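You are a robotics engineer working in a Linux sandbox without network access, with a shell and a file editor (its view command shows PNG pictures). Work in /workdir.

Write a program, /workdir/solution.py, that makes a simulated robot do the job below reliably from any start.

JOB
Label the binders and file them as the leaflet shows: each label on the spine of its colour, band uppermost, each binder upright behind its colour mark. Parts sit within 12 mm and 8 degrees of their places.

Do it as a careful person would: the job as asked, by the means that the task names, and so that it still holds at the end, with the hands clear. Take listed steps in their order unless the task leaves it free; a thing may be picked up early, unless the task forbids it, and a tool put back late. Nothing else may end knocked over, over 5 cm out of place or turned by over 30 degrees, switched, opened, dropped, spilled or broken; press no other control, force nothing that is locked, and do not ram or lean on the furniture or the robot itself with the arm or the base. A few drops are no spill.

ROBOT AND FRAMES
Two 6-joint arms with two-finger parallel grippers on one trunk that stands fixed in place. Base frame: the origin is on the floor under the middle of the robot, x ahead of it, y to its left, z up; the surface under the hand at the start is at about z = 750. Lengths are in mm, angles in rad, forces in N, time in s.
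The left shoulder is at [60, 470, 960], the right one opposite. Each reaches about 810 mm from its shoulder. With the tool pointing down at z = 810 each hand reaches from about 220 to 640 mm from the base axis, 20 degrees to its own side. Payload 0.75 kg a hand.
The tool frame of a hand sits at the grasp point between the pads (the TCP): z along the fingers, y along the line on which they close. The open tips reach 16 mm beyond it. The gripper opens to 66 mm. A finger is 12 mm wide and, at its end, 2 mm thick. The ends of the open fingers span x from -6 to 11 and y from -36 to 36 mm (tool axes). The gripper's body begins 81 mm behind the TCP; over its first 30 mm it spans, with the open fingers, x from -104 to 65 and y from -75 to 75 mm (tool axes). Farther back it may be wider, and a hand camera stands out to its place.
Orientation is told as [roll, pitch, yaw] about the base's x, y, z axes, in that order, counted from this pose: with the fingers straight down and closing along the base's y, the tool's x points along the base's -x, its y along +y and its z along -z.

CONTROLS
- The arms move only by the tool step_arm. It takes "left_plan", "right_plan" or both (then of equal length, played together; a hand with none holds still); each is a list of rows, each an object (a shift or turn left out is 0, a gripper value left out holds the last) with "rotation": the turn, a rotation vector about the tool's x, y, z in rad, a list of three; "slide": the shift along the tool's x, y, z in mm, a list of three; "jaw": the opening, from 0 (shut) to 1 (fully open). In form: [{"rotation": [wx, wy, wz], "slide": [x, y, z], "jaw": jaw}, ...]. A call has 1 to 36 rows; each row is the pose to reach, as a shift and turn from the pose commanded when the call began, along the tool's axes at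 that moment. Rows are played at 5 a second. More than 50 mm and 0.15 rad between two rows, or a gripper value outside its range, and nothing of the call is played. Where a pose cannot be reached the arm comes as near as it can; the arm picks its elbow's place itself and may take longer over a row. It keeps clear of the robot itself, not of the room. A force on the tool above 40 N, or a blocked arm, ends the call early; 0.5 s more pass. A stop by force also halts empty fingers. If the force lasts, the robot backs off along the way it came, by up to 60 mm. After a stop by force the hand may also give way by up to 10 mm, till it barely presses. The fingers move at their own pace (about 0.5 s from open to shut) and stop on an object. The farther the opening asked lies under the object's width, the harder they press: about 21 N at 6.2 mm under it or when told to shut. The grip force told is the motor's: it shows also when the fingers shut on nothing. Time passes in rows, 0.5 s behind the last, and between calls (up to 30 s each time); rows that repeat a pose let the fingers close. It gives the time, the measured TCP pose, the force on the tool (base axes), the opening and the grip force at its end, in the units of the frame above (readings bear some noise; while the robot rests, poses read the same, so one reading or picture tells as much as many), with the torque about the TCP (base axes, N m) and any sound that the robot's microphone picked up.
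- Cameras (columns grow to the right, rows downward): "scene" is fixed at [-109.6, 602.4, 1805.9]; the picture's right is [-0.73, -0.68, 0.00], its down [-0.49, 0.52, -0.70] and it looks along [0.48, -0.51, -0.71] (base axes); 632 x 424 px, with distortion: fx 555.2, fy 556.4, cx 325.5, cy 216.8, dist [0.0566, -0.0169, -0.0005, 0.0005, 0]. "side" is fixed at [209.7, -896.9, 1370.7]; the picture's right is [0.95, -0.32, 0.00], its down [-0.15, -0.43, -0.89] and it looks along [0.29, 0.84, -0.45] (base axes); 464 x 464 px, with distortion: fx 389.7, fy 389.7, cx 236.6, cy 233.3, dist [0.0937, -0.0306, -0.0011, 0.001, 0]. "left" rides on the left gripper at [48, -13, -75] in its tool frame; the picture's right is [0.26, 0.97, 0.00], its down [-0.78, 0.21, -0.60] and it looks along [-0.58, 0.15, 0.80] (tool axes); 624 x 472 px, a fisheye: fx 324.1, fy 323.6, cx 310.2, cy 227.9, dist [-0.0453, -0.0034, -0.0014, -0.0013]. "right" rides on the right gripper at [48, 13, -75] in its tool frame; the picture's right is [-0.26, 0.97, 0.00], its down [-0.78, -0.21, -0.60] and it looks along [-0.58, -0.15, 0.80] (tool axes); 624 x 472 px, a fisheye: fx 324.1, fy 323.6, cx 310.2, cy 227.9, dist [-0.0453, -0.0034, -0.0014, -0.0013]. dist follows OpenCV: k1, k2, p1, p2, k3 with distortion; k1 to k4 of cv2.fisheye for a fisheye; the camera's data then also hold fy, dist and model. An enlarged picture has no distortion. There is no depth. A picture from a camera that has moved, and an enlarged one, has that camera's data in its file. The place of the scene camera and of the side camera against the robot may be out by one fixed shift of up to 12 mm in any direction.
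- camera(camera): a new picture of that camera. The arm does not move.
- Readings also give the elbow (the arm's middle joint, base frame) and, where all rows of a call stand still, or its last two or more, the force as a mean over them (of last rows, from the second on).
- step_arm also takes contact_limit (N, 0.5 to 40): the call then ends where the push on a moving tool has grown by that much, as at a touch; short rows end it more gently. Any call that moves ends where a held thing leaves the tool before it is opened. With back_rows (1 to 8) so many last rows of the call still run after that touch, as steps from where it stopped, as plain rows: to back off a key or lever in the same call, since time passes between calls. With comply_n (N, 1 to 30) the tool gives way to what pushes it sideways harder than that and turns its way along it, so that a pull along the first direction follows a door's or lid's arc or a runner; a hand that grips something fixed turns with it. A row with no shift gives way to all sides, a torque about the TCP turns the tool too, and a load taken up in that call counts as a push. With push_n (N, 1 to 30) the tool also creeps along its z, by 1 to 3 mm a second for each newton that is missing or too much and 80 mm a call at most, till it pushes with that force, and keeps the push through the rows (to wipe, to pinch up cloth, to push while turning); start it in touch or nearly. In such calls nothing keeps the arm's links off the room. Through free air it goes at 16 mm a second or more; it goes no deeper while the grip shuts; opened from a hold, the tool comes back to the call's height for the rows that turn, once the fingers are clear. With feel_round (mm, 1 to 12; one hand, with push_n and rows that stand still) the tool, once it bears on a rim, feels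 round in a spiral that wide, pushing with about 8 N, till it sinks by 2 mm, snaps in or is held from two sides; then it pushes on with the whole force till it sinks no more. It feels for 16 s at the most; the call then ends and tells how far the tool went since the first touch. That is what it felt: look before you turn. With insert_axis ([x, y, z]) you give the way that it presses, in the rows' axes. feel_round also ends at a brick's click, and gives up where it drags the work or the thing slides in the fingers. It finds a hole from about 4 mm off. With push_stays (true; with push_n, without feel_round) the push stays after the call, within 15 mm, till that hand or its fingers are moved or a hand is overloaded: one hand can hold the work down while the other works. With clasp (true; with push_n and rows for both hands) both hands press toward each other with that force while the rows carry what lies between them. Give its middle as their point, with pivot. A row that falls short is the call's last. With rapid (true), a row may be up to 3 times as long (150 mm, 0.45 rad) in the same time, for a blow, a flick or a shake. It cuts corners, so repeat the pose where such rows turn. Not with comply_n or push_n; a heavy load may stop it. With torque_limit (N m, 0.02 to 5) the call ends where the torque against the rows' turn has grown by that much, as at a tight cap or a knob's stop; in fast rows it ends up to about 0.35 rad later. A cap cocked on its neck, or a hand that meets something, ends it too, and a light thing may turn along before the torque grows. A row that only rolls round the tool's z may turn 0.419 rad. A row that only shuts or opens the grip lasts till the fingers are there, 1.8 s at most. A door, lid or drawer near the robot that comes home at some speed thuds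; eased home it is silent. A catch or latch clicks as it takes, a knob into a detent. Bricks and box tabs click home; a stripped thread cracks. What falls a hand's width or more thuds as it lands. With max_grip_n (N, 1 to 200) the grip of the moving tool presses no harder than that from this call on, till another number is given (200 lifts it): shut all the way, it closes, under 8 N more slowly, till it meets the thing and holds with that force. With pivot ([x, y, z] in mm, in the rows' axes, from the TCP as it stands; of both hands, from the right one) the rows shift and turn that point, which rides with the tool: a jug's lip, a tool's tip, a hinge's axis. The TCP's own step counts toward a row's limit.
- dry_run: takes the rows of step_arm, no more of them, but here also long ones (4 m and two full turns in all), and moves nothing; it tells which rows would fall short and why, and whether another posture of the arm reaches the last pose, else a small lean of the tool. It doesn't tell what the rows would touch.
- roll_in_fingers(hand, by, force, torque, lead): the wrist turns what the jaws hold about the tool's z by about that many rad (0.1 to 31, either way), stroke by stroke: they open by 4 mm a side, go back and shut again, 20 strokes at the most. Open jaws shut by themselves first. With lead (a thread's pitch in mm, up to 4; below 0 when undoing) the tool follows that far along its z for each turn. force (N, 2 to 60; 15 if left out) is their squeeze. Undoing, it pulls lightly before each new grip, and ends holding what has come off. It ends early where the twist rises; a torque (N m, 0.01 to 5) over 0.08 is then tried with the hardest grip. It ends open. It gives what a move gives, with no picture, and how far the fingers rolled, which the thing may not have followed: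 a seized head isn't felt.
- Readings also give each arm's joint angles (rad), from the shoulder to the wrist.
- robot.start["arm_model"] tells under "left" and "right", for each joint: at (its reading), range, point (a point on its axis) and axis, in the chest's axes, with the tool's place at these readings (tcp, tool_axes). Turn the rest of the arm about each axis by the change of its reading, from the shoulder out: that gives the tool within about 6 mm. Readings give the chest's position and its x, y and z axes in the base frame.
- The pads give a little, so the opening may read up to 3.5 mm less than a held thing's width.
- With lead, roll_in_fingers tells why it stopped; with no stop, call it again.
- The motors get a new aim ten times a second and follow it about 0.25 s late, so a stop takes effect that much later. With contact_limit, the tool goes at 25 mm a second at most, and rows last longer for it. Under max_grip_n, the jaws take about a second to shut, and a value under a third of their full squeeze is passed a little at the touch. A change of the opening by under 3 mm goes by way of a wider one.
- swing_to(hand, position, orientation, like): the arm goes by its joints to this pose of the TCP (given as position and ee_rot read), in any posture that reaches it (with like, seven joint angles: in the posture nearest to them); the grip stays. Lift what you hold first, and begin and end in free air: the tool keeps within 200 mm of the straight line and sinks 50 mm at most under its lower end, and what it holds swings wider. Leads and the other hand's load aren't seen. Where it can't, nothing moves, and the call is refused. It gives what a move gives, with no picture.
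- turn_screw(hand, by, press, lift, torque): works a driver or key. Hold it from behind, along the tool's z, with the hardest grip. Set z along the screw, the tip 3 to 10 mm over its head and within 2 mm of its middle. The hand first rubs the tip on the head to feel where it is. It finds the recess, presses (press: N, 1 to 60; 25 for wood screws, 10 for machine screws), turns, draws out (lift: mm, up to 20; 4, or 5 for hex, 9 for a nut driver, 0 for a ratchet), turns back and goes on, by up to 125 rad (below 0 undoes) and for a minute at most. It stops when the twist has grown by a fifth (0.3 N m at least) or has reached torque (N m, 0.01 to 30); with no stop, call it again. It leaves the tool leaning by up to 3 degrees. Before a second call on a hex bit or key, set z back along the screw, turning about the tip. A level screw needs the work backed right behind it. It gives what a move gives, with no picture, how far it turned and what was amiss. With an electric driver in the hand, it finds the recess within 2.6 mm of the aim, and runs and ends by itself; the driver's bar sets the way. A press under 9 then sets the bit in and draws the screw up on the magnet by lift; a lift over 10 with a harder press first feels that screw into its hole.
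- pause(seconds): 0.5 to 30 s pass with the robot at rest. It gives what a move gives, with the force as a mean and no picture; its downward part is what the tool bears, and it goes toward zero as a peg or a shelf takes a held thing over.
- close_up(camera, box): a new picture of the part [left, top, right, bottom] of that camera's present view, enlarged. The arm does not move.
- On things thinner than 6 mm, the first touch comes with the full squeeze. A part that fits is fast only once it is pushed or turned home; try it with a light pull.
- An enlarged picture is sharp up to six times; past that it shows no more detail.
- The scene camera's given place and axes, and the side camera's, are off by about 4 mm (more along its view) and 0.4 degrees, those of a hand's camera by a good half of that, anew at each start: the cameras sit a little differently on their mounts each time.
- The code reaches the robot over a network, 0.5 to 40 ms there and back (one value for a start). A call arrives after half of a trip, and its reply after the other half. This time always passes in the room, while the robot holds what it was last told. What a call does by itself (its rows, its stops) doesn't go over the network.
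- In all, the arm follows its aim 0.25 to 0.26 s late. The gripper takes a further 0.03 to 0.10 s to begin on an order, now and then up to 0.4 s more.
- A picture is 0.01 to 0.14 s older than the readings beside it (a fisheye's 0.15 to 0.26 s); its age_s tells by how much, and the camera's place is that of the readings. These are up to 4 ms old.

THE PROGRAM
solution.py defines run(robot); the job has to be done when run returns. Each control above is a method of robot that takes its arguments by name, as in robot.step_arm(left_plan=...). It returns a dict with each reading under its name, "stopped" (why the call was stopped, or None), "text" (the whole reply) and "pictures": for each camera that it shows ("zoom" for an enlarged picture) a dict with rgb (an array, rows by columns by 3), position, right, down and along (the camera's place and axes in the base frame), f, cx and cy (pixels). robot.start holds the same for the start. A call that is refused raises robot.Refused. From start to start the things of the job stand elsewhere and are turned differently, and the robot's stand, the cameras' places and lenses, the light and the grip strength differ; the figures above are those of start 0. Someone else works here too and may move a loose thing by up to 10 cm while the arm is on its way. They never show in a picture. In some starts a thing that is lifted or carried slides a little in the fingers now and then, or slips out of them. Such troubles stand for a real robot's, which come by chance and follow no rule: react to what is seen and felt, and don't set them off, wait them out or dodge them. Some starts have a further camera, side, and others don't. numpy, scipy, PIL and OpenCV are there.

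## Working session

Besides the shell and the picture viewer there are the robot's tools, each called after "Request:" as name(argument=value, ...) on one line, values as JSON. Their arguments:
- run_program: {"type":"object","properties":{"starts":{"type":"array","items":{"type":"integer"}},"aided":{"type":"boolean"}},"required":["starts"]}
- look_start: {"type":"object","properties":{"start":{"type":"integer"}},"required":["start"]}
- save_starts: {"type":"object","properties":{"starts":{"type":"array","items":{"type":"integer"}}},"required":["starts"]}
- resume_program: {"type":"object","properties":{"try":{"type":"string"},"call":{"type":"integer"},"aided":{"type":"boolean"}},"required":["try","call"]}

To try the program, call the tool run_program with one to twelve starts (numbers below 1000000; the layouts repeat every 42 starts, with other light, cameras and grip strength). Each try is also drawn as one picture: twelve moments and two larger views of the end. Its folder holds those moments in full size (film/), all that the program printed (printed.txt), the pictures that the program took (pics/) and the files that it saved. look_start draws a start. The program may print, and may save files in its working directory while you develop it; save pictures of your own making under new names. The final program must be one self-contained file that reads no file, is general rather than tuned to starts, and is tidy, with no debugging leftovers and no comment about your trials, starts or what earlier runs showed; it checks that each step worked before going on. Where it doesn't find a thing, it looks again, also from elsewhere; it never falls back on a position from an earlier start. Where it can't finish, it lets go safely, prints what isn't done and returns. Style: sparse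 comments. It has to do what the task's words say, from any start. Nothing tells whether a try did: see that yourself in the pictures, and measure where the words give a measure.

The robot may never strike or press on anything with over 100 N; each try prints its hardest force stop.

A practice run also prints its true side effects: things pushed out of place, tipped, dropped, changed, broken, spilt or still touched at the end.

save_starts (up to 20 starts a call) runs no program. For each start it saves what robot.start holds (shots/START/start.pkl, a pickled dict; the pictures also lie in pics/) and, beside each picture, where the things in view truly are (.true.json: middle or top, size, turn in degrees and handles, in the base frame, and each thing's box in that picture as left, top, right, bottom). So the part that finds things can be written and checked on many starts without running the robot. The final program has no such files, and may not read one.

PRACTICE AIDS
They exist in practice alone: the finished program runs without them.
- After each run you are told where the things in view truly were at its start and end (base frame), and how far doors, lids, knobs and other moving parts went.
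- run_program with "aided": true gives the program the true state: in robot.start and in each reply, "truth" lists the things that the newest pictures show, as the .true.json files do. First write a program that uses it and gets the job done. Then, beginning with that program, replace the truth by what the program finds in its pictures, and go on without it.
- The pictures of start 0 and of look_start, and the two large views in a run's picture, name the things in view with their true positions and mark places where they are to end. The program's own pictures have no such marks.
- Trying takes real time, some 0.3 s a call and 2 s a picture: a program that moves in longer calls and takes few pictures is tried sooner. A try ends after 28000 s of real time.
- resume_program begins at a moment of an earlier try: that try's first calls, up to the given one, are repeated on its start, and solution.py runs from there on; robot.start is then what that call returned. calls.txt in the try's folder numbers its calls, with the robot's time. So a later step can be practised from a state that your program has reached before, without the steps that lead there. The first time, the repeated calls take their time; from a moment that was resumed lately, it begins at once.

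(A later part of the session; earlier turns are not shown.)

View /workdir/v/a.png

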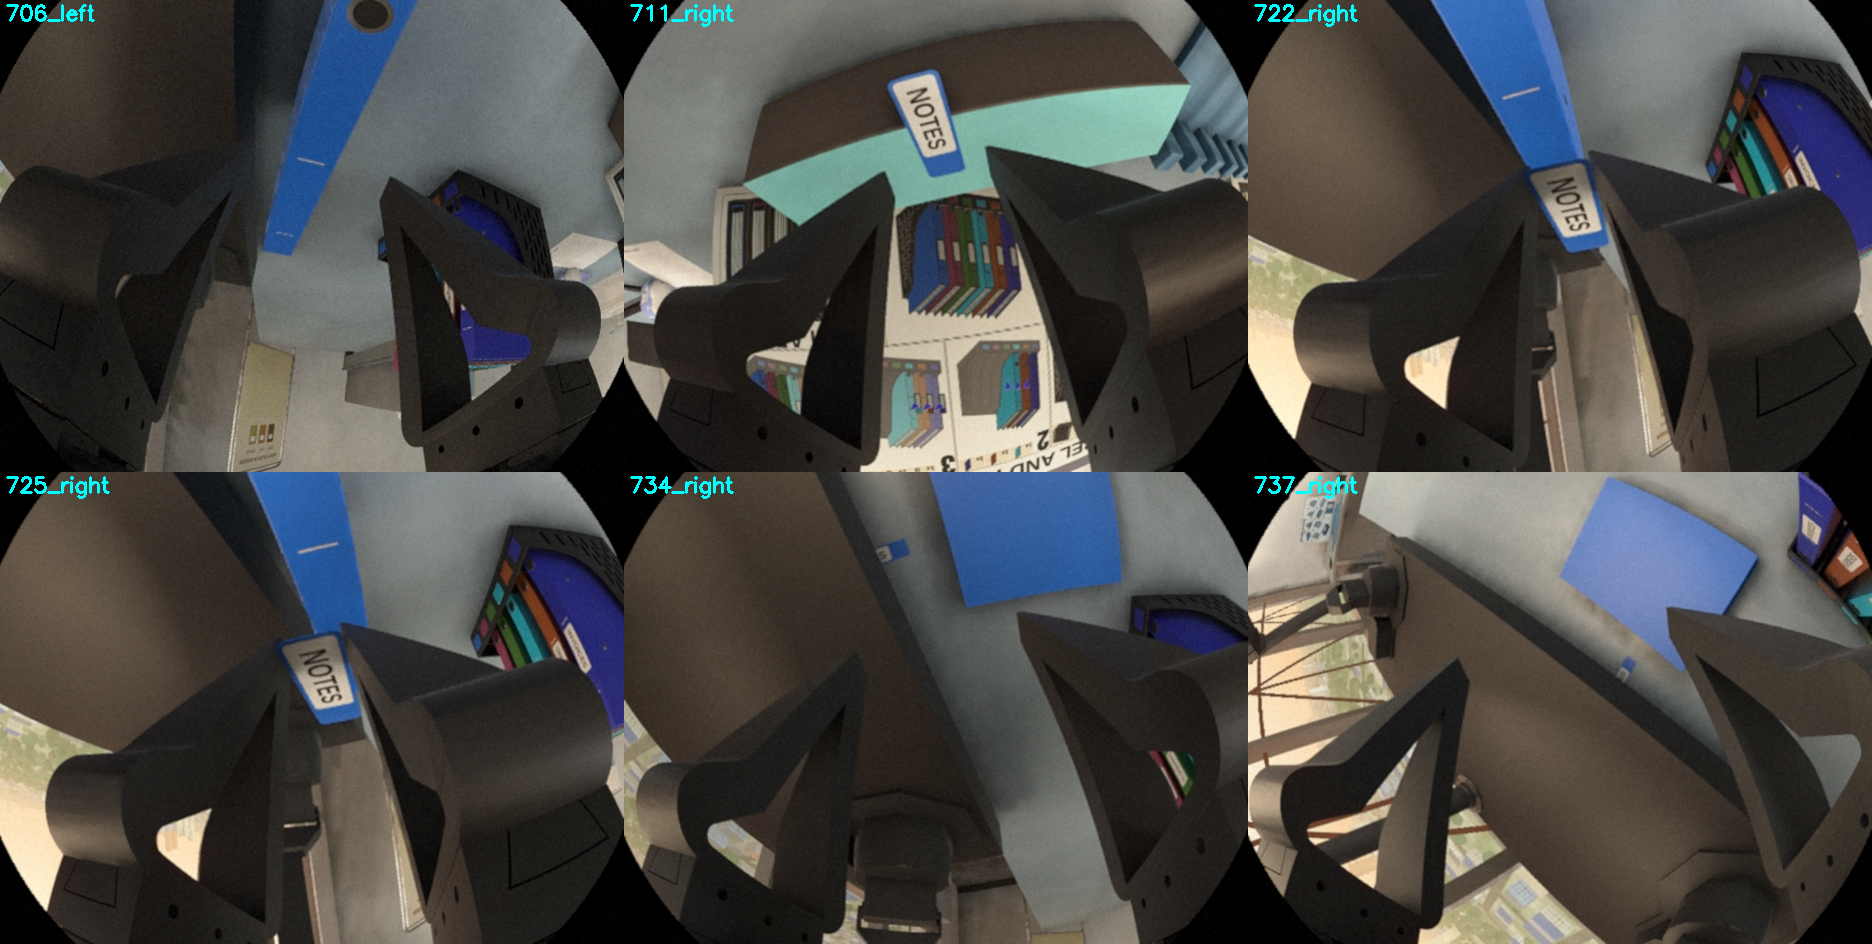

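```bash
cd /workdir; cat exp_res.py; cat mk.sh; cat src/90_dbg.py; ls runs/070_start208; cat src/20_arm.py
```

```text
def restore(robot,path):
    st=pickle.load(open(path,'rb')); J=Job(Spy(robot)); J.robot.n=st['n']
    J.robot.start=dict(robot.start,pictures=pickle.load(open('/workdir/shots/0/start.pkl','rb'))['pictures'])
    for A in st['arms'].values(): A['waiting']=False
    for k,v in st.items():
        if k=='arms':
            for side,d in v.items(): J.arms[side].__dict__.update(d)
        elif k=='seen_by': J.seen_by={a:J.arms[b] for a,b in v.items()}
        elif k!='n': setattr(J,k,v)
    return J
cd /workdir; cat src/[1-8][05]_*.py src/90_dbg.py ${1:-exp1.py} > solution.py; python3 -c "import solution" && wc -l solution.py
import pickle, time
np.set_printoptions(precision=1, suppress=True, linewidth=170)
def truth(r): return {t['name']:t for t in r.get('truth',[])}
def show(A,tag='',goal=None):
    r,h=A.reply,A.side
    extra=[l for l in r['text'].split('\n') if not l.startswith(('t:','left_','right_','chest','left joints','right joints','stopped'))]
    e='' if goal is None else f"e {A.pose[:3,3]-goal[:3,3]} {np.degrees(apart(A.pose,goal)[1]):.1f}"
    DBG(tag,h[0],r['t'],A.pose[:3,3],e,'F',A.force,'o',A.opening,r[h+'_finger_force'],(r['stopped'] or '')[:90],extra or '')
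OUT=open('dbg.txt','w') if __name__!='__main__' and 'workdir' not in __import__('os').getcwd()[-8:] else None; LOG=[]; TRUE={}; VERBOSE=True
def DBG(*a,view=None,fit=None,arm=None,name=None):
    extra=''
    if view is not None:
        LOG.append(dict(tag=a,pic={k:v for k,v in view.lens.items() if k!='rgb'},n=getattr(view,'n',None),side=arm.side,q=arm.q,error=arm.error.copy(),doubt=arm.doubt.copy(),opening=arm.opening,mount=arm.mount,load=arm.load,place=fit.place,x=fit.x,edges=fit.edges.astype('f4'),shown=fit.shown,agree=fit.agree,true=dict(TRUE),name=name))
        t=TRUE.get(name)
        if t: extra=f"| err {fit.place[:2,3]-t['centre'][:2]} {np.degrees(wrap(yaw_of(fit.place)-np.radians(t['yaw']+(0 if 'holder' in name else 90)))):.1f}"
        extra+=f" #{view.n}"
    print(*a,extra,file=OUT,flush=True)
class Spy:
    def __init__(s,robot): s.r=robot; s.start=robot.start; s.Refused=robot.Refused; s.n=0; s.drop=None; TRUE.update(truth(robot.start))
    def __getattr__(s,k):
        def call(**kw):
            s.n+=1
            if k=='step_arm' and s.drop and s.drop(kw):
                side=[p for p in kw if p.endswith('_plan')][0]; rows=kw[side]; cut=int(s.at*(len(rows)-1)); s.drop=None
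                rows=[dict(r) for r in rows[:cut+2]]
                for r in rows[cut:]: r['jaw']=0.55
                s.r.step_arm(**{side:rows}); s.n+=1
                r=s.r.step_arm(**{side:[{'jaw':0}]*3}); r['stopped']='the held thing left the tool'; DBG('DROPPED',s.n); return r
            r=getattr(s.r,k)(**kw)
            if k=='camera':
                TRUE.update(truth(r))
                for p in r['pictures'].values(): p['n']=s.n
            return r
        return call
View.n=property(lambda v:v.lens.get('n'))
def tell(*names):
    DBG('   true',*[(n,TRUE[n]['centre'],TRUE[n]['yaw'],TRUE[n]['tilt']) for n in names if n in TRUE])
NOTES=[]
def dump():
    pickle.dump(LOG,open('log.pkl','wb'))
    if NOTES: print('!',len(NOTES),'; '.join(NOTES[:7]))
def snapshot(S,name):
    import copy
    st={k:v for k,v in S.__dict__.items() if k not in('robot','arms','left','right','seen_by','last_move') and not callable(v)}
    st['arms']={k:{a:b for a,b in A.__dict__.items() if a not in('robot','reply')} for k,A in S.arms.items()}
    st['seen_by']={k:A.side for k,A in S.seen_by.items()}; st['n']=S.robot.n
    pickle.dump(st,open(name,'wb'))
def note(S,e):
    import traceback
    where='>'.join(f.name for f in traceback.extract_tb(e.__traceback__)[1:])
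    DBG('!!!!!',e,where,'call',S.robot.n); NOTES.append(f'{S.robot.n} {str(e)[4:40]}')
    if not isinstance(e,Trouble): DBG(traceback.format_exc()); NOTES.append('BUG '+repr(e))
    for A in S.arms.values(): show(A,'   at')
    S.trouble=(type(e).__name__,{k:(v.side if k=='arm' else v) for k,v in e.__dict__.items()})
    snapshot(S,f'state{S.robot.n}.pkl'); del S.trouble
calls.txt
film
film.png
pics
printed.txt
solution.py
# --------------------------------------------------------------------- arms

SAG = np.array([[0, 0, 0, 0], [21, 9, 4, 0], [0, 10.5, 3, 0], [0, 0, 9, 0], [0, 0, 6, -1.5], [0, 0, 0, -1.5]]) / 1000
FRICTION = np.array([4.3, 9.5, 7.5, 2.8, 2.0, 4.5]) / 1000
# The hand's error against the readings: an offset of each joint, and a shift of the TCP.
DRIFT = np.array([0.002, 0.002, 0.003, 0.005, 0.006, 0.005, 1.8, 1.8, 1.6])


def first_doubt():
    """The joints' offsets are large, but leave the TCP near its reading while the tool points down."""
    q = ik('left', grasp(SHOULDER['left'] + (430, 0, -60)))
    levers = (fk('left', q + 1e-4 * np.eye(6)) - fk('left', q))[:, :3, 3] / 1e-4
    doubt = np.diag(np.r_[np.zeros(6), 4, 4, 4, np.ones(6)])
    doubt[:6, :6] = inv(np.diag(np.array([0.022, 0.015, 0.02, 0.06, 0.025, 0.045]) ** -2) + levers @ levers.T / 3.5 ** 2)
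    return doubt


def step_arm(robot, **arguments):
    try:
        return robot.step_arm(**arguments)
    except robot.Refused as refusal:
        raise Trouble(f'a move was refused: {refusal}') from None


class Arm:
    """One soft arm: q are the motors' angles, poses are the hand's true ones as far as they are known."""

    def __init__(self, robot, side):
        self.robot, self.side = robot, side
        self.error, self.doubt = np.zeros(9), first_doubt()
        self.bias = np.zeros(6)
        self.mount = MOUNT[side]
        self.load = self.label = self.colour = None
        self.waiting, self.shunned = False, []
        self.take(robot.start)
        self.aim = self.holding()
        self.gains = colour_gains(robot.start['pictures'][side], self.mount, self.opening)

    def take(self, reply):
        name = self.side
        R = Rotation.from_euler('xyz', reply[name + '_ee_rot']).as_matrix() @ DOWN
        self.q = ik(name, pose(R, reply[name + '_position']))
        self.opening = reply[name + '_opening']
        self.force = np.array(reply.get(name + '_mean force', reply[name + '_wrist_force']))
        self.reply = reply

    def fk(self, q, more=0):
        error = self.error + more
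        return shift(*error[6:]) @ fk(self.side, q + error[:6])

    def ik(self, T):
        return ik(self.side, shift(*-self.error[6:]) @ T) - self.error[:6]

    @property
    def pose(self):
        return self.fk(self.q)

    @property
    def camera(self):
        return self.pose @ self.mount

    @property
    def widest(self):
        return None if self.colour else 66

    def holding(self):
        """The commanded pose that just holds the arm where it is."""
        return fk(self.side, self.q - sag(self.q) - self.bias / 2)

    def anchor(self):
        """Makes the commanded pose known; for free air only."""
        self.bias[:] = 0
        self.aim = self.holding()
        angles = Rotation.from_matrix(self.aim[:3, :3] @ DOWN).as_euler('xyz')
        try:
            self.take(self.robot.swing_to(hand=self.side, position=self.aim[:3, 3].tolist(),
                                          orientation=angles.tolist(), like=list(self.reply[self.side + '_joint angles'])))
        except self.robot.Refused:
            pass

    def plan(self, aims, jaw=None):
        return [{'rotation': rotvec(D).tolist(), 'slide': D[:3, 3].tolist(), **({} if jaw is None else {'jaw': jaw / 66})}
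                for D in inv(self.aim) @ np.array(aims)]

    def heed(self, reply, aim):
        self.take(reply)
        self.aim = fk(self.side, self.q) if reply['stopped'] else aim
        self.check_hold()

    def send(self, aims, jaw=None, **options):
        """Plays commanded poses."""
        for first in range(0, len(aims), 36):
            part = aims[first:first + 36]
            self.heed(step_arm(self.robot, **{self.side + '_plan': self.plan(part, jaw)}, **options), part[-1])
            if 'push_n' in options:
                self.aim[2, 3] = self.holding()[2, 3] - options['push_n']
            if self.reply['stopped']:
                raise Blocked(f'the {self.side} arm was stopped')

    def check_hold(self):
        if self.colour and (self.opening < 12 or 'left the tool' in (self.reply['stopped'] or '')):
            thing, held = ('label', self.label) if self.load is None else ('binder', self.load)
            slip = Slip(self, thing, self.pose @ held)
            self.load = self.label = self.colour = None
            raise slip

    def orders(self, path):
        """Motor angles that lead through the given joint angles, allowing for sag and friction."""
        orders, last, pull = [], self.q, 0
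        for q in path:
            pull = np.tanh((q - last) / 0.002 + pull)
            orders.append(np.clip(q - sag(q) - self.bias + FRICTION * pull, LOWEST + 0.04, HIGHEST - 0.04))
            last = q
        change = min(1, 0.05 + np.abs(last - self.q).max())
        fade = np.r_[np.ones(6), np.full(3, 1 - 0.25 * change), np.ones(6)]
        self.error = self.error * fade[:9]
        self.doubt = self.doubt * np.outer(fade, fade) + np.diag(np.r_[DRIFT ** 2, np.zeros(6)]) * change
        return np.array(orders)

    def follow(self, path, step=40, turn=0.13, jaw=None, **options):
        self.send(self.rows(np.vstack([ik(self.side, self.aim), self.orders(path)]), step, turn), jaw, **options)

    def rows(self, orders, step, turn):
        fine = np.vstack([orders[:1]] + [np.linspace(a, b, int(np.abs(b - a).max() / 0.004) + 2)[1:]
                                         for a, b in zip(orders, orders[1:])])
        T = fk(self.side, fine)
        along = np.cumsum(np.maximum.reduce([norm(np.diff(T[:, :3, 3], axis=0), axis=1) / step,
                                             norm(rotvec(inv(T[:-1]) @ T[1:]), axis=1) / turn,
                                             np.abs(np.diff(fine, axis=0)).max(1) / 0.2]))
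        marks = np.linspace(0, along[-1], int(along[-1]) + 2)[1:]
        return list(T[1 + np.minimum(np.searchsorted(along, marks), len(along) - 1)])

    def slide(self, *poses, **options):
        """Moves the tool in straight lines."""
        way = [self.pose]
        for T in poses:
            way += line_of_poses(way[-1], T)
        path = self.ik(way[1:])
        if slack(path).min() < -0.08 or np.abs(np.diff(np.vstack([self.q, path]), axis=0)).max() > 0.8:
            raise Trouble(f'the {self.side} arm does not reach there')
        self.follow(path, **options)

    def creep(self, *poses, stage=24, lag=8, came=()):
        """Moves in short stages; when something holds the hand back, it returns the way it came."""
        way = [*came, self.pose]
        try:
            for T in poses:
                for goal in line_of_poses(way[-1], T, stage, 0.2):
                    self.slide(goal, step=12)
                    if apart(self.pose, goal)[0] > lag:
                        show(self, 'held back', goal)
                        raise Blocked(f'something is in the way of the {self.side} hand')
                    way.append(goal)
        except Trouble:
            self.slide(*way[::-1], step=15)
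            raise

    def lower(self, poses, step=5):
        """Goes down pose by pose, till the load stands."""
        for goal in poses:
            self.slide(goal, step=step)
            if apart(self.pose, goal)[0] > 8:
                break

    def settle(self, goal, within=1.0, tries=3, **options):
        """Moves to a pose nearby and works off what is left."""
        for _ in range(tries):
            far, angle = apart(self.pose, goal)
            if far < within and angle < within * 0.012:
                break
            self.slide(goal, **options)
            self.bias += 0.6 * np.clip(self.q - self.ik(goal), -0.02, 0.02)

    def come_down(self, goal, within):
        """Works off what is left by coming from above each time, so that friction acts alike."""
        for _ in range(4):
            if apart(self.pose, goal)[0] < within:
                break
            self.slide(lifted(goal, 8), goal, step=8)
            self.bias += 0.8 * np.clip(self.q - self.ik(goal), -0.02, 0.02)

    def jaw(self, opening, rows=1, **options):
        """Moves the fingers while the motors just hold the arm where it is."""
        self.send(line_of_poses(self.aim, self.holding(), 40, 0.12) + [self.holding()] * (rows - 1), opening, **options)
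        return self.opening

    def release(self, *openings):
        self.load = self.label = self.colour = None
        for opening in openings:
            self.jaw(opening, 2)

    def picture(self):
        self.take(self.robot.pause(seconds=0.5))
        self.check_hold()
        return View(self.robot.camera(camera=self.side)['pictures'][self.side], self.gains)

    def view(self, top=False):
        view = self.picture()
        view.cover_fingers(self.mount, self.opening)
        if self.label is not None:
            self.see_held_label(view)
        elif top and self.load is not None:
            self.see_held_top(view)
        return self.cover_held(view)

    def blank_view(self, opening):
        """What the hand and its load would leave free of a picture."""
        view = View(self.robot.start['pictures'][self.side])
        view.cover_fingers(self.mount, opening)
        return self.cover_held(view)

    def cover_held(self, view):
        for held, corners in ((self.load, BINDER_CORNERS), (self.label, LABEL_CORNERS)):
            if held is not None:
                view.cover(apply(inv(self.mount) @ held, corners))
        return view

    def see_held_label(self, view):
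        fits = [(view.fit(field_edges(self.colour, 2), lambda x: inv(self.mount) @ self.label @ guess @ nudged(x),
                          np.diag(np.square([4, 1.5, 4, 0.04, 0.15, 0.05])), (24, 12, 6, 3)), guess)
                for guess in (np.eye(4), shift(z=-5), shift(7), shift(-7), pose(rot(1, 0.2)), pose(rot(1, -0.2)))]
        fit, guess = max(fits, key=lambda pair: pair[0].count * pair[0].share + 4 * (pair is fits[0]))
        change = guess @ nudged(fit.x)
        DBG('held label', fit.count, round(fit.share, 2), change[:3, 3], np.degrees(rotvec(change)), f'#{view.n}')
        if fit.count >= 25 and fit.share > 0.6:
            self.label = self.label @ change

    def see_held_top(self, view):
        top = inv(self.mount) @ self.load @ TOP_EDGE
        edges = top_edges(self.colour, inv(top)[:3, 3], True)
        fits = [(view.fit(edges, lambda x: top @ guess @ nudged(x),
                          np.diag(np.square([1.5, 1, 4, 0.003, 0.04, 0.006])), (12, 6, 3)), guess)
                for guess in (np.eye(4), shift(z=-9), pose(rot(1, 0.1)), pose(rot(1, -0.1)))]
        fit, guess = max(fits, key=lambda pair: pair[0].share + 0.06 * (pair is fits[0]))
        change = guess @ nudged(fit.x)
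        DBG('held top', fit.count, round(fit.share, 2), change[:3, 3], np.degrees(rotvec(change)), f'#{view.n}')
        if fit.count >= 30 and fit.share > 0.6:
            self.load = self.load @ TOP_EDGE @ shift(change[0, 3], 0, change[2, 3]) @ pose(rot(1, rotvec(change)[1])) @ UPRIGHT

    def locate(self, view, guesses, model, freedom=None, reaches=(14, 8, 4, 3)):
        """Fits a thing's place and the arm's error to a picture; with no freedom given, it is the thing seen last."""
        spread, best = self.doubt + np.diag(np.r_[np.zeros(9), 0.3, 0.3, np.zeros(4)]), None
        if freedom is not None:
            spread[:9, 9:], spread[9:] = 0, np.c_[np.zeros((6, 9)), np.diag(np.square(freedom))]
        for T in guesses:
            eye = self.camera[:3, 3]
            seen, boxes = model(T, apply(inv(T), eye))
            seen = seen[~hidden(eye, apply(T, seen[:, :3]), boxes)]
            if len(seen) < 12:
                continue
            fit = view.fit(seen, lambda x: inv(self.fk(self.q, x[:9]) @ self.mount) @ T @ nudged(x[9:]), spread, reaches)
            fit.place, fit.edges = T @ nudged(fit.x[9:]), seen
            fit.strain = fit.x[:9] @ inv(self.doubt[:9, :9]) @ fit.x[:9]
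            fit.merit = fit.count * fit.share - fit.strain / 2 - 0.4 * min(20, apart(T, guesses[0])[0])
            if best is None or fit.merit > best.merit:
                best = fit
        return best

    def believe(self, fit):
        self.error, self.doubt = self.error + fit.x[:9], fit.spread + np.diag(np.r_[DRIFT ** 2, np.zeros(6)]) * 0.02
        return fit.place


def together(robot, ways):
    """Moves both hands at once, each through its own poses."""
    aims = {arm: fk(arm.side, arm.orders(arm.ik(way))) for arm, way in ways.items()}
    reply = step_arm(robot, **{arm.side + '_plan': arm.plan(poses) for arm, poses in aims.items()})
    for arm, poses in aims.items():
        arm.heed(reply, poses[-1])
    if reply['stopped']:
        raise Blocked('the arms were stopped')
```

```bash
cd /workdir; sed -n 1,300p src/60_scene.py
```

```text
# -------------------------------------------------------------------- scene

SURVEYS = {
    'binders': [(370, 280, 1190, 0, 0.1), (370, 180, 1180, 0, 0.1), (370, 400, 1180, 0, 0.1), (300, 300, 1130, 0, 0.35)],
    'block': [(340, -120, 1100, 0.4, 0.12), (330, -50, 1080, 0.6, 0.15), (380, -180, 1120, 0.2, 0.2)],
    'holder': [(370, -400, 1220, 0, 0.2), (380, -330, 1210, 0, 0.25), (400, -490, 1210, 0, 0.25), (300, -400, 1150, 0, 0.3)]}
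REST = {'left': grasp((330, 430, 1170), 0.2), 'right': grasp((330, -470, 1180), 0.2)}


def grid(xs, ys, z, yaws):
    return np.stack(np.meshgrid(xs, ys, z, yaws), -1).reshape(-1, 4)


SORTER_PLACES = grid(np.arange(330, 660, 8), np.arange(20, 620, 8), SORTER_TOP, np.arange(-0.8, 0.81, 0.08))


def around(T, far, grain, turn, turn_step):
    steps, turns = np.arange(-far, far + 1, grain), np.arange(-turn, turn + 1e-6, turn_step)
    return grid(T[0, 3] + steps, T[1, 3] + steps, T[2, 3], yaw_of(T) + turns)


def level(T, z):
    return flat(T[0, 3], T[1, 3], z, yaw_of(T))


class Scene:
    """Where things are, as the hand cameras last showed them."""

    def __init__(self, robot):
        self.robot = robot
        self.arms = {side: Arm(robot, side) for side in SHOULDER}
        self.left, self.right = self.arms['left'], self.arms['right']
        self.block = self.holder = self.sorter = self.last_move = None
        self.home, self.near_side, self.filed_when_drawn = None, 1, 0
        self.binders, self.labels, self.loose, self.places_on_block = {}, {}, {}, {}
        self.seen_by, self.last_seen, self.votes, self.laid = {}, {}, {}, {}
        self.ready, self.filed, self.unknown, self.surveyed = set(), set(), [], []

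    def sorter_box(self):
        return box(self.sorter, (-90, -142, -1), (90, 142, 50))

    def over_sorter(self, binder, margin=0):
        return self.sorter is not None and over(binder, [self.sorter_box()], margin)

    def over_holder(self, binder):
        return over(binder, holder_boxes(self.holder), 20)

    def obstacles(self, without=()):
        boxes = ROOM + self.unknown
        if self.sorter is not None and 'sorter' not in without:
            boxes.append(self.sorter_box())
        if self.block is not None and 'block' not in without:
            boxes += [box(self.block, (-33, -115, -60), (33, 115, 0)), box(self.block, (-59, -100, -2), (0, 100, 0))]
        if self.holder is not None and 'holder' not in without:
            boxes += holder_boxes(self.holder)
        boxes += [binder_box(T) for colour, T in self.binders.items() if colour not in without and colour not in self.filed]
        return boxes + [binder_box(self.slot(colour), 3) for colour in self.filed if colour not in without]

    def slot(self, colour):
        return self.holder @ slot_place(colour)

    def label_source(self, colour):
        return self.loose[colour] if colour in self.loose else self.block @ label_place(self.labels[colour])

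    def lose(self, colour):
        self.filed.discard(colour)
        self.last_seen[colour] = self.binders.pop(colour)

    def other(self, arm):
        return self.right if arm is self.left else self.left

    def go(self, arm, goal, jaw=None):
        other = self.other(arm)
        if goal is not REST[arm.side] and not (other.colour or other.waiting):
            self.rest(other)
        self.last_move, boxes = (arm, goal), self.obstacles()
        centres, radii = balls(other, other.q[None], other.opening)
        boxes += [box(shift(*c), -np.full(3, r), np.full(3, r)) for c, r in zip(centres[0, 9:], radii[9:])]
        q = arm.ik(goal)
        if slack(q) < -0.08:
            raise Trouble(f'the {arm.side} arm does not reach there')
        pace = (40, 0.13) if arm.load is None else (30, 0.1)
        for _ in range(2):
            arm.follow(route(arm, q, boxes), *pace, jaw=jaw)
            far, angle = apart(arm.pose, goal)
            if far < 16 and angle < 0.08:
                return
            show(arm, 'fell short', goal)
            arm.anchor()

    def rest(self, arm):
        if arm.pose[1, 3] * np.sign(SHOULDER[arm.side][1]) < 300 or arm.pose[2, 3] < 1060:
            self.go(arm, REST[arm.side])

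    def survey_views(self, arm, thing):
        """Pictures of the part of the table where a thing belongs; from other places each time."""
        self.surveyed.append(thing)
        repeats = self.surveyed.count(thing) - 1
        aside = np.random.default_rng(repeats).uniform(-1, 1, 4) * (25, 45, 10, 0.25) * (repeats > 0)
        for *place, lean in SURVEYS[thing]:
            self.go(arm, flat(*place + aside) @ grasp((0, 0, 0), lean), arm.widest)
            yield arm.view()

    def calibrate(self, arm):
        """Finds how the camera sits on the hand from the outline of the open fingers."""
        side, best = arm.side, None
        for x, y, yaw in ((300, 330, 0.9), (290, 230, 1.2), (300, 420, 0.0)):
            sign = 1 if side == 'left' else -1
            self.go(arm, flat(x, sign * y, 1080, -sign * yaw) @ grasp((0, 0, 0), -0.3), jaw=66)
            fit = arm.picture().fit(finger_edges(arm.opening), lambda x: inv(MOUNT[side] @ nudged(x)),
                                             np.diag(np.square([2, 2, 3, 0.004, 0.004, 0.004])), (22, 12, 6, 3))
            DBG('mount', side, fit.x[:3], round(fit.share, 2))
            if best is None or fit.share > best.share:
                best = fit
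            if best.share > 0.62:
                break
        arm.mount = MOUNT[side] @ nudged(best.x)

    def blockers(self, without=()):
        boxes = [binder_box(T, -1) for colour, T in self.binders.items() if colour not in without and colour not in self.filed]
        return boxes + [binder_box(self.slot(colour), 5) for colour in self.filed if colour not in without]

    def solids(self, without):
        """All that may hide a fallen binder."""
        block = box(self.block, (-31, -113, -60), (31, 113, -1))
        return self.blockers((without,)) + holder_cores(self.holder) + [PLATFORM, block]

    def guesses(self, arm, view, name, was, patches, places, grain=8, keep=4, along=(0, -11, 11)):
        """Where a level thing may be, and by how much that may be out: as it was, near there, and by a search."""
        if was is not None:
            if self.seen_by.get(name) is arm:
                yield [was], 4
            yield [was @ shift(x, y) for x in along for y in (0, -9, 9, -18, 18)], 10
        if places is None:
            places = around(was, 128, grain, 0.6, grain / 110)
        eye, found = arm.camera[:3, 3], view.search(arm.camera, patches, places, grain, keep)
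        yield [flat(*eye + (place[:3] - eye) * (places[0, 2] - eye[2]) / (place[2] - eye[2]), place[3]) for place in found], 21

    def see_binder(self, arm, view, colour, places=None):
        """Looks for a binder that stands spine up."""
        was, best = self.binders.get(colour), None
        height = SORTER_TOP if was is None else was[2, 3]

        def model(T, eye):
            depth = 100 if height == SORTER_TOP else 168
            return spine_up_edges(colour, eye, depth, colour in self.laid), self.blockers((colour,))

        def mistaken(place):
            match = {kind: view.tint(kind, inv(arm.camera) @ place, spine_patches(kind)) for kind in COLOURS}
            return any(apart(T, place)[0] < 15 and match[other] > match[colour] for other, T in self.binders.items())

        along = (0, -11, 11, -24, 24, -38, 38)
        for guesses, doubt in self.guesses(arm, view, colour, was, spine_patches(colour), places, along=along):
            fit = arm.locate(view, guesses, model, (doubt, doubt, 0.7, 0.03, 0.004, doubt / 250))
            if fit is None or mistaken(fit.place):
                continue
            on_ring = fit.agree[norm(fit.edges[:, :2] - (-71, 0), axis=1) < 8].sum()
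            across = fit.agree[np.abs(fit.edges[:, 3]) < 0.5].sum()
            DBG('binder', colour, doubt, fit.count, round(fit.share, 2), on_ring, across, round(fit.strain), view=view, fit=fit, arm=arm, name=colour + ' binder')
            needed = 22 if best is None else 1.3 * best.count * best.share
            if fit.count * fit.share >= needed and fit.share > (0.5 if doubt < 5 else 0.6) and across >= 8:
                if was is not None or on_ring >= 14:
                    best = fit
            if best is not None and best.share > 0.72:
                break
        if best is not None:
            self.binders[colour], self.seen_by[colour] = level(arm.believe(best), height), arm
        return best is not None

    def see_upright(self, arm, view, colour, anywhere=False):
        """Looks for a binder that stands upright on the table."""
        def model(T, eye):
            return upright_edges(colour, eye), self.blockers((colour,))

        for guesses, doubt in self.guesses(arm, view, colour, self.binders[colour] @ TOP_EDGE, upright_patches(colour), None):
            if doubt > 10 and not anywhere:
                break
            fit = arm.locate(view, guesses, model, (doubt, doubt, 0.7, 0.004, 0.004, doubt / 250))
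            if fit is not None:
                DBG('upright', colour, doubt, fit.count, round(fit.share, 2), round(fit.strain), fit.place[:2, 3], view=view, fit=fit, arm=arm)
            if fit is not None and fit.count >= 45 and fit.share > 0.6:
                self.binders[colour], self.seen_by[colour] = level(arm.believe(fit), UPRIGHT_TOP) @ UPRIGHT, arm
                return True
        return False

    def look_at_upright(self, arm, colour):
        top = self.binders[colour] @ TOP_EDGE
        points = apply(top, patch([-95, -30, 30, 95], [-14, 14], [5, -110, -215])[0])
        return self.look_at(arm, points, 300, lambda view: self.see_upright(arm, view, colour, True), slant=0.7 * top[:3, 1])

    def settled(self, T):
        """A binder's pose, made exact where it stands or lies on the table or stands in the sorter."""
        middle, axis = T @ MIDDLE, np.argmax(np.abs(T[2, :3]))
        up = T[:3, axis] * np.sign(T[2, axis])
        height = TABLE + (111, 11, 84)[axis] + (SORTER_TOP - STAND_TOP) * self.over_sorter(T)
        if up[2] < 0.997 or abs(middle[2, 3] - height) > 12 or self.over_holder(T):
            return T
        return pose(Rotation.align_vectors([Z], [up])[0].as_matrix() @ T[:3, :3], (*middle[:2, 3], height)) @ inv(MIDDLE)

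    def see_anyhow(self, arm, view, colour, guess=None):
        """Looks for a binder in any position, near where it was or at a guess."""
        blockers, labelled = self.solids(colour), colour in self.laid
        place = self.binders[colour] if guess is None else guess
        for doubt, reaches, others in ((10, (24, 14, 8, 4), ()), (6, (10, 6, 3), (X, -X, Z, -Z))):
            upward = np.abs(place[2, :3]).round() * squarely(place)
            freedom = np.r_[np.where(upward, 0.7, doubt), np.where(upward == squarely(place), doubt / 130, 0.004)]
            guesses = [place] + [place @ shift(*10 * way) for way in others if not upward @ way]
            fit = arm.locate(view, guesses, lambda T, eye: (whole_edges(colour, eye, labelled), blockers), freedom, reaches)
            if fit is None:
                return False
            place = self.settled(fit.place)
        DBG('anyhow', colour, fit.count, round(fit.share, 2), round(fit.strain), apply(fit.place, (0, 0, -84)), fit.place[2, :3] * 100, view=view, fit=fit, arm=arm)
        if fit.count * fit.share < (32 if guess is None else 45) or fit.share < 0.62:
            return False
        self.binders[colour], self.seen_by[colour] = self.settled(arm.believe(fit)), arm
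        votes = self.votes.setdefault(colour, np.zeros(4))
        for k, T in enumerate(fit.place @ TWINS):
            edges = telling_edges(colour, apply(inv(T), arm.camera[:3, 3]), labelled)
            edges = edges[~hidden(arm.camera[:3, 3], apply(T, edges[:, :3]), blockers)]
            if len(edges):
                marks = view.fit(edges, lambda x: inv(arm.camera) @ T @ shift(*x), np.eye(3), (4, 3))
                votes[k] += 2 * marks.count - marks.shown.sum()
        DBG('   votes', votes)
        return True

    def see_overhang(self, colour):
        """How far the spine of a binder that is being stood up is out from over its foot, if that shows clearly."""
        arm, view, binder = self.right, self.right.view(), self.binders[colour]

        def model(T, eye):
            return whole_edges(colour, eye, colour in self.laid), self.blockers((colour,))

        def fitted(tilts, freedom):
            guesses = [binder @ shift(0, y, -20) @ pose(rot(0, tilt)) @ shift(z=20) for tilt in tilts for y in (0, 8, -8)]
            return arm.locate(view, guesses, model, (10, 8, 8, freedom, 0.05, 0.1), (20, 12, 6, 3))

        plumb, fit = fitted((0, 0.05, -0.05), 0.015), fitted((0, 0.15, -0.15, 0.3, -0.3), 0.1)
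        DBG('overhang', plumb.count, round(plumb.share, 2), fit.count, round(fit.share, 2), apply(fit.place, (0, 0, -84)), np.degrees(fit.place[2, :2]), view=view, fit=fit, arm=arm)
        if fit is None or plumb is None or fit.share < 0.6 or fit.count < max(60, 1.35 * plumb.count):
            return np.zeros(3)
        self.binders[colour] = level(fit.place @ shift(z=-84), STAND_TOP)
        return 148 * fit.place[2, 1] * -self.binders[colour][:3, 1]

    def tell_sides(self, colour):
        """Takes the binder to lie the way round that its marks speak for; whether they do so clearly."""
        votes = self.votes[colour]
        best = np.argmax(votes)
        self.binders[colour], self.votes[colour] = self.binders[colour] @ TWINS[best], votes[np.arange(4) ^ best]
        return np.diff(np.sort(votes))[-1] > 7

    def look_at_binder(self, arm, colour, avoid=(), tries=3):
        binder = self.binders[colour]
        across = binder[:3, 1] * (1, 1, 0) + binder[:3, 2] * (1, 1, 0) * abs(binder[2, 1])
        return self.look_at(arm, apply(binder, patch(np.linspace(-120, 120, 5), 0, [10, -84, -178])[0]), 330,
                            lambda view: self.see_anyhow(arm, view, colour), avoid, 0.5 * across / max(norm(across), 1), tries)

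    def see_standing(self, arm, view, colour):
        binder = self.binders[colour]
        see = self.see_upright if upright(binder) else self.see_binder if spine_up(binder) else self.see_anyhow
        return see(arm, view, colour)

    def see_laid_label(self, arm, view, colour):
        """Looks for a label on its binder's spine, and notes where it lies from the place that it is meant for."""
        place = self.binders[colour] @ shift(LABEL_ON_SPINE)
        fit = arm.locate(view, [place @ shift(x) for x in (0, -12, 12)], lambda T, eye: (field_edges(colour, 2), ()),
                         (10, 6, 0.2, 0.002, 0.002, 0.15))
        DBG('label', colour, fit.count, round(fit.share, 2), (inv(place) @ fit.place)[:2, 3], np.degrees(yaw_of(inv(place) @ fit.place)).round(1), view=view, fit=fit, arm=arm)
        if fit.count < 35 or fit.share < 0.6:
            return False
        self.laid[colour] = inv(place) @ fit.place
        return True

    def see_spine(self, view, colour):
        """Whether the right hand's picture shows the label on its binder."""
        if not self.see_binder(self.right, view, colour):
            raise Lost(colour)
        return self.see_laid_label(self.right, view, colour)

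    def look_at_spine(self, colour):
        points = apply(self.binders[colour] @ shift(LABEL_ON_SPINE), LABEL_CORNERS * 2)
        return self.look_at(self.right, points, 200, lambda view: self.see_spine(view, colour), [self.right.pose], tries=2)

    def views_around(self, place, distance):
        """Pictures of a place from the nearer hand, from the other, and then of the whole table."""
        points = patch(np.linspace(-0.4, 0.4, 3) * distance, np.linspace(-0.45, 0.45, 4) * distance, [10, 0.3 * distance])[0]
        for arm in sorted(self.arms.values(), key=lambda arm: norm(SHOULDER[arm.side] - place)):
            tried = []
            for attempt in range(3):
                try:
                    tried.append(viewpoint(arm, points + (*place[:2], TABLE), self.obstacles(), distance,
                                           tried, attempt, (0, 0, 0)))
                    self.go(arm, tried[-1], arm.widest)
                except Trouble:
                    continue
                yield arm, arm.view()
        for arm, thing in ((self.left, 'binders'), (self.right, 'block'), (self.right, 'holder')):
            yield from ((arm, view) for view in self.survey_views(arm, thing))

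    def find_binder(self, colour):
        """Looks for a binder that has fallen or been moved, and finds out which way round it is."""
```

```bash
cd /workdir; cat b87.py; cat runs/070_start208/pics/72[25]_right.json | tr -d ' \n'; echo; cat src/40_things.py | sed -n 1,150p; grep -n "LABEL_GRIPS" -A4 src/*.py | head -30
```

```text
from dev import *
np.set_printoptions(precision=1,suppress=True,linewidth=160)
def camT(p): return pose(np.array([p['right'],p['down'],p['along']]).T,p['position'])
def fake(p,side='right'):
    A=Arm.__new__(Arm); A.side=side; A.error=np.zeros(9); A.doubt=first_doubt(); A.mount=MOUNT[side]; A.q=ik(side,camT(p)@inv(MOUNT[side])); return A
if __name__=='__main__':
  places = grid(np.arange(300, 690, 8), np.arange(-300, 200, 8), BLOCK_TOP, np.arange(-1.0, 1.01, 0.08))
  for n in (18,21,24,42,45):
    p=load(f'runs/067_start87/pics/{n:03d}_right'); v=View(p); A=fake(p); v.cover_fingers(A.mount,66)
    f=v.search(A.camera,block_patches({}),places,8,4); print(n,f)
    m=(v.lab[...,0]>55)&(np.hypot(v.lab[...,1],v.lab[...,2])>25)&(v.lab[...,1]<-12)&(v.lab[...,2]>10)
    l=np.median(v.lab[m],0); print(' liner',l,np.degrees(np.arctan2(l[2],l[1])),m.sum(),' all',np.median(v.lab[v.clear>0],0))
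{"position":[260.7,-40.8,1003.2],"right":[0.946,-0.321,0.0461],"down":[-0.1742,-0.3831,0.9071],"along":[-0.2735,-0.8662,-0.4183],"f":324.1,"cx":310.2,"cy":227.9,"fy":323.6,"dist":[-0.0453,-0.0034,-0.0014,-0.0013],"model":"fisheye","age_s":0.23}{"position":[245.8,-44.6,1001.7],"right":[0.9428,-0.3313,0.0367],"down":[-0.1729,-0.392,0.9036],"along":[-0.285,-0.8582,-0.4268],"f":324.1,"cx":310.2,"cy":227.9,"fy":323.6,"dist":[-0.0453,-0.0034,-0.0014,-0.0013],"model":"fisheye","age_s":0.225}
# ------------------------------------------------------------------- things
# Label: x toward its band. Block: x like the labels', origin in the middle of its top.
# Binder: x toward its top, z out of the spine, origin in the middle of the spine.
# Holder: slots side by side along x, marks toward -y, origin on the table.

COLOURS = ('red', 'blue', 'yellow', 'green', 'purple', 'orange')  # the holder's marks, as the leaflet shows them
BLOCK_TOP, SORTER_TOP, STAND_TOP, UPRIGHT_TOP = 810.3, 926.0, 918.0, 972.0
LABEL_ON_SPINE = 39.3
BINDER_CORNERS = np.array([(x, y, z) for x in (-111, 111) for y in (-12, 12) for z in (-168, 0)], float)
BINDER_OUTLINE = np.linspace([(-111, 0, 0), (111, 0, 0), (111, 0, -168), (-111, 0, -168)],
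                             [(111, 0, 0), (111, 0, -168), (-111, 0, -168), (-111, 0, 0)], 8, endpoint=False).reshape(-1, 3)
LABEL_CORNERS = np.array([(x, y, 0) for x in (-33, 33) for y in (-9, 9)], float)
TOP_EDGE = pose(rot(1, np.pi / 2), (111, 0, -84))
UPRIGHT = inv(TOP_EDGE)
MIDDLE = shift(z=-84)
HALF_TURNS = [np.diag([*signs, 1.0]) for signs in ((1, 1, 1), (-1, -1, 1), (1, -1, -1), (-1, 1, -1))]
TWINS = MIDDLE @ np.array(HALF_TURNS) @ inv(MIDDLE)
SPINE, TOP, FORE, BOTTOM = range(4)
DEPTHS = (168, 222, 168, 222)
RIMS = [MIDDLE @ pose(rot(1, rim * np.pi / 2)) @ shift(z=DEPTHS[rim] / 2) for rim in range(4)]
DIVIDER = np.array([(-92, 38), (-48, 42), (-23, 50), (-6.5, 62), (4, 80), (23, 140), (31, 167), (39, 183),
                    (52, 190), (92, 190)], float)


def outline(x0, x1, y0, y1, change, sides='-x +x -y +y', step=3.0, trim=2):
    lines = {'-x': ((x0, y0 + trim, 0), (x0, y1 - trim, 0), -X), '+x': ((x1, y0 + trim, 0), (x1, y1 - trim, 0), X),
             '-y': ((x0 + trim, y0, 0), (x1 - trim, y0, 0), -Y), '+y': ((x0 + trim, y1, 0), (x1 - trim, y1, 0), Y)}
    return np.vstack([edge(*lines[side], change, step) for side in sides.split()])


def label_place(k):
    return shift(-25.3, (k - 2.5) * 36.3)


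BANDS = np.array([label_place(k) @ shift(24) for k in range(6)])
BLOCK_POINTS = patch([-50, -15, 25], np.linspace(-105, 105, 7), 1)[0]


def field_edges(colour, step=3.0):
    return outline(-31.8, 15, -7.7, 7.7, LAB[colour] - LAB['white'] - 15 * BRIGHTER, step=step, trim=1.5)


def label_edges(colour):
    return np.vstack([field_edges(colour), outline(15, 33, -9, 9, LAB['liner'] - LAB[colour], '+x -y +y')])


def label_patches(colour):
    return [patch([19, 24, 29], [-5, 0, 5], 0, colour, 1), patch(np.arange(-26, 11, 9), [-4, 4], 0, colour, -0.4),
            patch(np.arange(-26, 11, 9), [-4, 4], 0, 'white', 0.5), patch([24, 40], [-16, 16], 0, colour, -0.5)]


def block_edges(labels):
    paler = np.array([-0.5, 0.3, -1])
    parts = [outline(-32, 32, -114, 114, paler, '+x -y +y', 5)]
    parts += [edge((-32, y - 6, 0), (-32, y + 6, 0), -X, paler - BRIGHTER, 3) for y in np.arange(-3, 4) * 36.3]
    return np.vstack(parts + [moved(label_place(k), label_edges(colour)) for colour, k in labels.items()])


def block_patches(labels):
    gaps, rows = np.arange(-3, 4) * 36.3, (np.arange(6) - 2.5) * 36.3
    parts = [patch([-22, -5], gaps, 0, 'liner', 1), patch(20, np.arange(-105, 106, 30), 0, 'liner', 1),
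             patch([-42, 42], gaps, 0, 'liner', -0.7), patch([-20, 0, 20], [-124, 124], 0, 'liner', -0.4),
             patch(-32.5, gaps, -35, 'dark', 0.4)]
    taken = rows[list(labels.values())] if labels else rows
    return parts + [patch([-26, -16], taken, 0, 'liner', -0.1 * len(taken))]


def circle(T, radius, change, n):
    return np.vstack([moved(T @ flat(0, 0, 0, angle), edge((radius, -1, 0), (radius, 1, 0), X, change))
                      for angle in np.arange(n) * 2 * np.pi / n])


def spine_marks(colour, labelled):
    parts = [outline(x - 0.6, x + 0.6, -6, 6, LAB[colour] - LAB['white'], '-x +x', 2, 1) for x in (2.3, 76.4)[:2 - 2 * labelled]]
    return np.vstack(parts + [circle(shift(-71), 7, LAB[colour] - LAB['white'], 16), circle(shift(-71), 4.8, BRIGHTER, 16)])


def binder_edges(colour, eye, depth=168, labelled=False):
    """The outline of the coloured faces that show from the eye, down to a depth behind the spine, and the spine's marks."""
    paler = -LAB[colour] * (0, 1, 1)
    parts = [np.zeros((0, 15))]
    if eye[2] > 0:
        parts += [spine_marks(colour, labelled), outline(-111, 111, -11, 11, paler, '-x +x', 2)]
    for side in (1, -1):
        y, shows = 11 * side, eye[1] * side > 11
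        if shows != (eye[2] > 0):
            parts.append(edge((-109, y, 0), (109, y, 0), side * Y + Z * shows, paler))
        if shows and depth > 160:
            parts.append(edge((-109, y, -168), (109, y, -168), -Z, paler, 6))
        for end in (1, -1):
            if eye[0] * end > 111:
                parts.append(edge((111 * end, y, -2), (111 * end, y, 2 - depth), end * X if shows else side * Y, paler))
            elif shows:
                parts.append(edge((111 * end, y, -2), (111 * end, y, 2 - depth), end * X, paler, 6))
    return np.vstack(parts)


def spine_up_edges(colour, eye, depth, labelled):
    """Seen end on, the covers' thin rims lose their colour in the shade below the spine."""
    edges = binder_edges(colour, eye, depth, labelled)
    edges[(edges[:, 2] < -50) & (np.abs(edges[:, 7]) == 1), 9:12] = 0
    return edges


def top_edges(colour, eye, rims=False):
    """What shows of a binder's top, from its middle: the pages sunk between the covers, and the rim of the spine."""
    tint = LAB[colour] * (0, 1, 1)
    parts = [edge((x, -7, -4), (x, 7, -4), np.sign(x) * X, -BRIGHTER, 2) for x in (-74, 76)]
    for side in (1, -1):
        z = 0 if eye[1] * side > 8.8 else -4
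        parts.append(edge((-70, 8.8 * side, z), (70, 8.8 * side, z), -side * Y, LAB['white'] - LAB[colour]))
        if rims and eye[1] * side < 11:
            parts.append(edge((-82, 11 * side, 0), (82, 11 * side, 0), side * Y, -tint))
    if eye[0] > -84:
        parts.append(edge((-84, -10, 0), (-84, 10, 0), -X, -tint, 2))
    return np.vstack(parts)


def upright_edges(colour, eye):
    return np.vstack([moved(UPRIGHT, binder_edges(colour, apply(TOP_EDGE, eye), labelled=True)), top_edges(colour, eye)])


def page_edges(colour, eye, rim):
    """Where the pages meet the covers, if the eye sees into this rim."""
    _, y, z = apply(inv(RIMS[rim]), eye)
    half, sunk = DEPTHS[rim - 1] / 2 - 14, 8 if rim == FORE else 4
    return [moved(RIMS[rim] @ shift(0, 8.8 * side, -sunk * (y * side < 8.8)),
                  edge(-half * X, half * X, -side * Y, LAB['white'] - LAB[colour]))
            for side in (1, -1) if abs(y) * sunk < 13 * z]


def whole_edges(colour, eye, labelled):
    """A binder from any side: its outline, and the pages between its covers."""
    edges = binder_edges(colour, eye, labelled=labelled)
    for rim in (TOP, FORE, BOTTOM):
        if apply(inv(RIMS[rim]), eye)[2] > 0:
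            near_rim = (apply(inv(RIMS[rim]), edges[:, :3])[:, 2] > -0.5) & (edges[:, 1] * eye[1] > 121)
            edges = np.vstack([edges[~near_rim], *page_edges(colour, eye, rim)])
    return edges


def telling_edges(colour, eye, labelled):
    """What tells a binder's sides apart: the rivets in its back, the marks on its spine and the pages at its fore edge."""
    parts = [np.zeros((0, 15))] + [edges[::3] for edges in page_edges(colour, eye, FORE)]
    if eye[1] > 0.4 * norm(eye):
        parts += [circle(pose(rot(0, -np.pi / 2), (x, 11, -30)), -2.7, -LAB[colour] * (0, 1, 1), 8) for x in (-40, 40)]
    if eye[2] > 0.4 * norm(eye):
        parts.append(spine_marks(colour, labelled))
    return np.vstack(parts)

src/50_plan.py:177:LABEL_GRIPS = [(0.3 * abs(lean - 0.3) + 0.35 * flip, grasp((-19, 0, -4), lean, flip) @ TIP)
src/50_plan.py-178-               for lean in np.radians([2, 8, 15, 22, 30, 37]) for flip in (False, True)]
src/50_plan.py-179-LOOSE_GRIPS = [(abs(lean), grasp((-8, 0, 0), lean, flip) @ TIP) for lean in (0, 0.15, -0.15, 0.3, -0.3) for flip in (False, True)]
src/50_plan.py-180-
src/50_plan.py-181-
--
src/70_job.py:29:        for arm, (cost, G) in product(self.arms.values(), LOOSE_GRIPS if colour in self.loose else LABEL_GRIPS):
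src/70_job.py-30-            source, target = self.label_source(colour) @ G, station @ shift(LABEL_ON_SPINE) @ G
src/70_job.py-31-            room = min(comfort(arm, [source, lifted(source, 45)], boxes + [binder_box(station)], fingers=False),
src/70_job.py-32-                       comfort(arm, [target, lifted(target, 50)], boxes))
src/70_job.py-33-            options.append((room, cost + 0.02 * (arm is self.left), arm, G))
```

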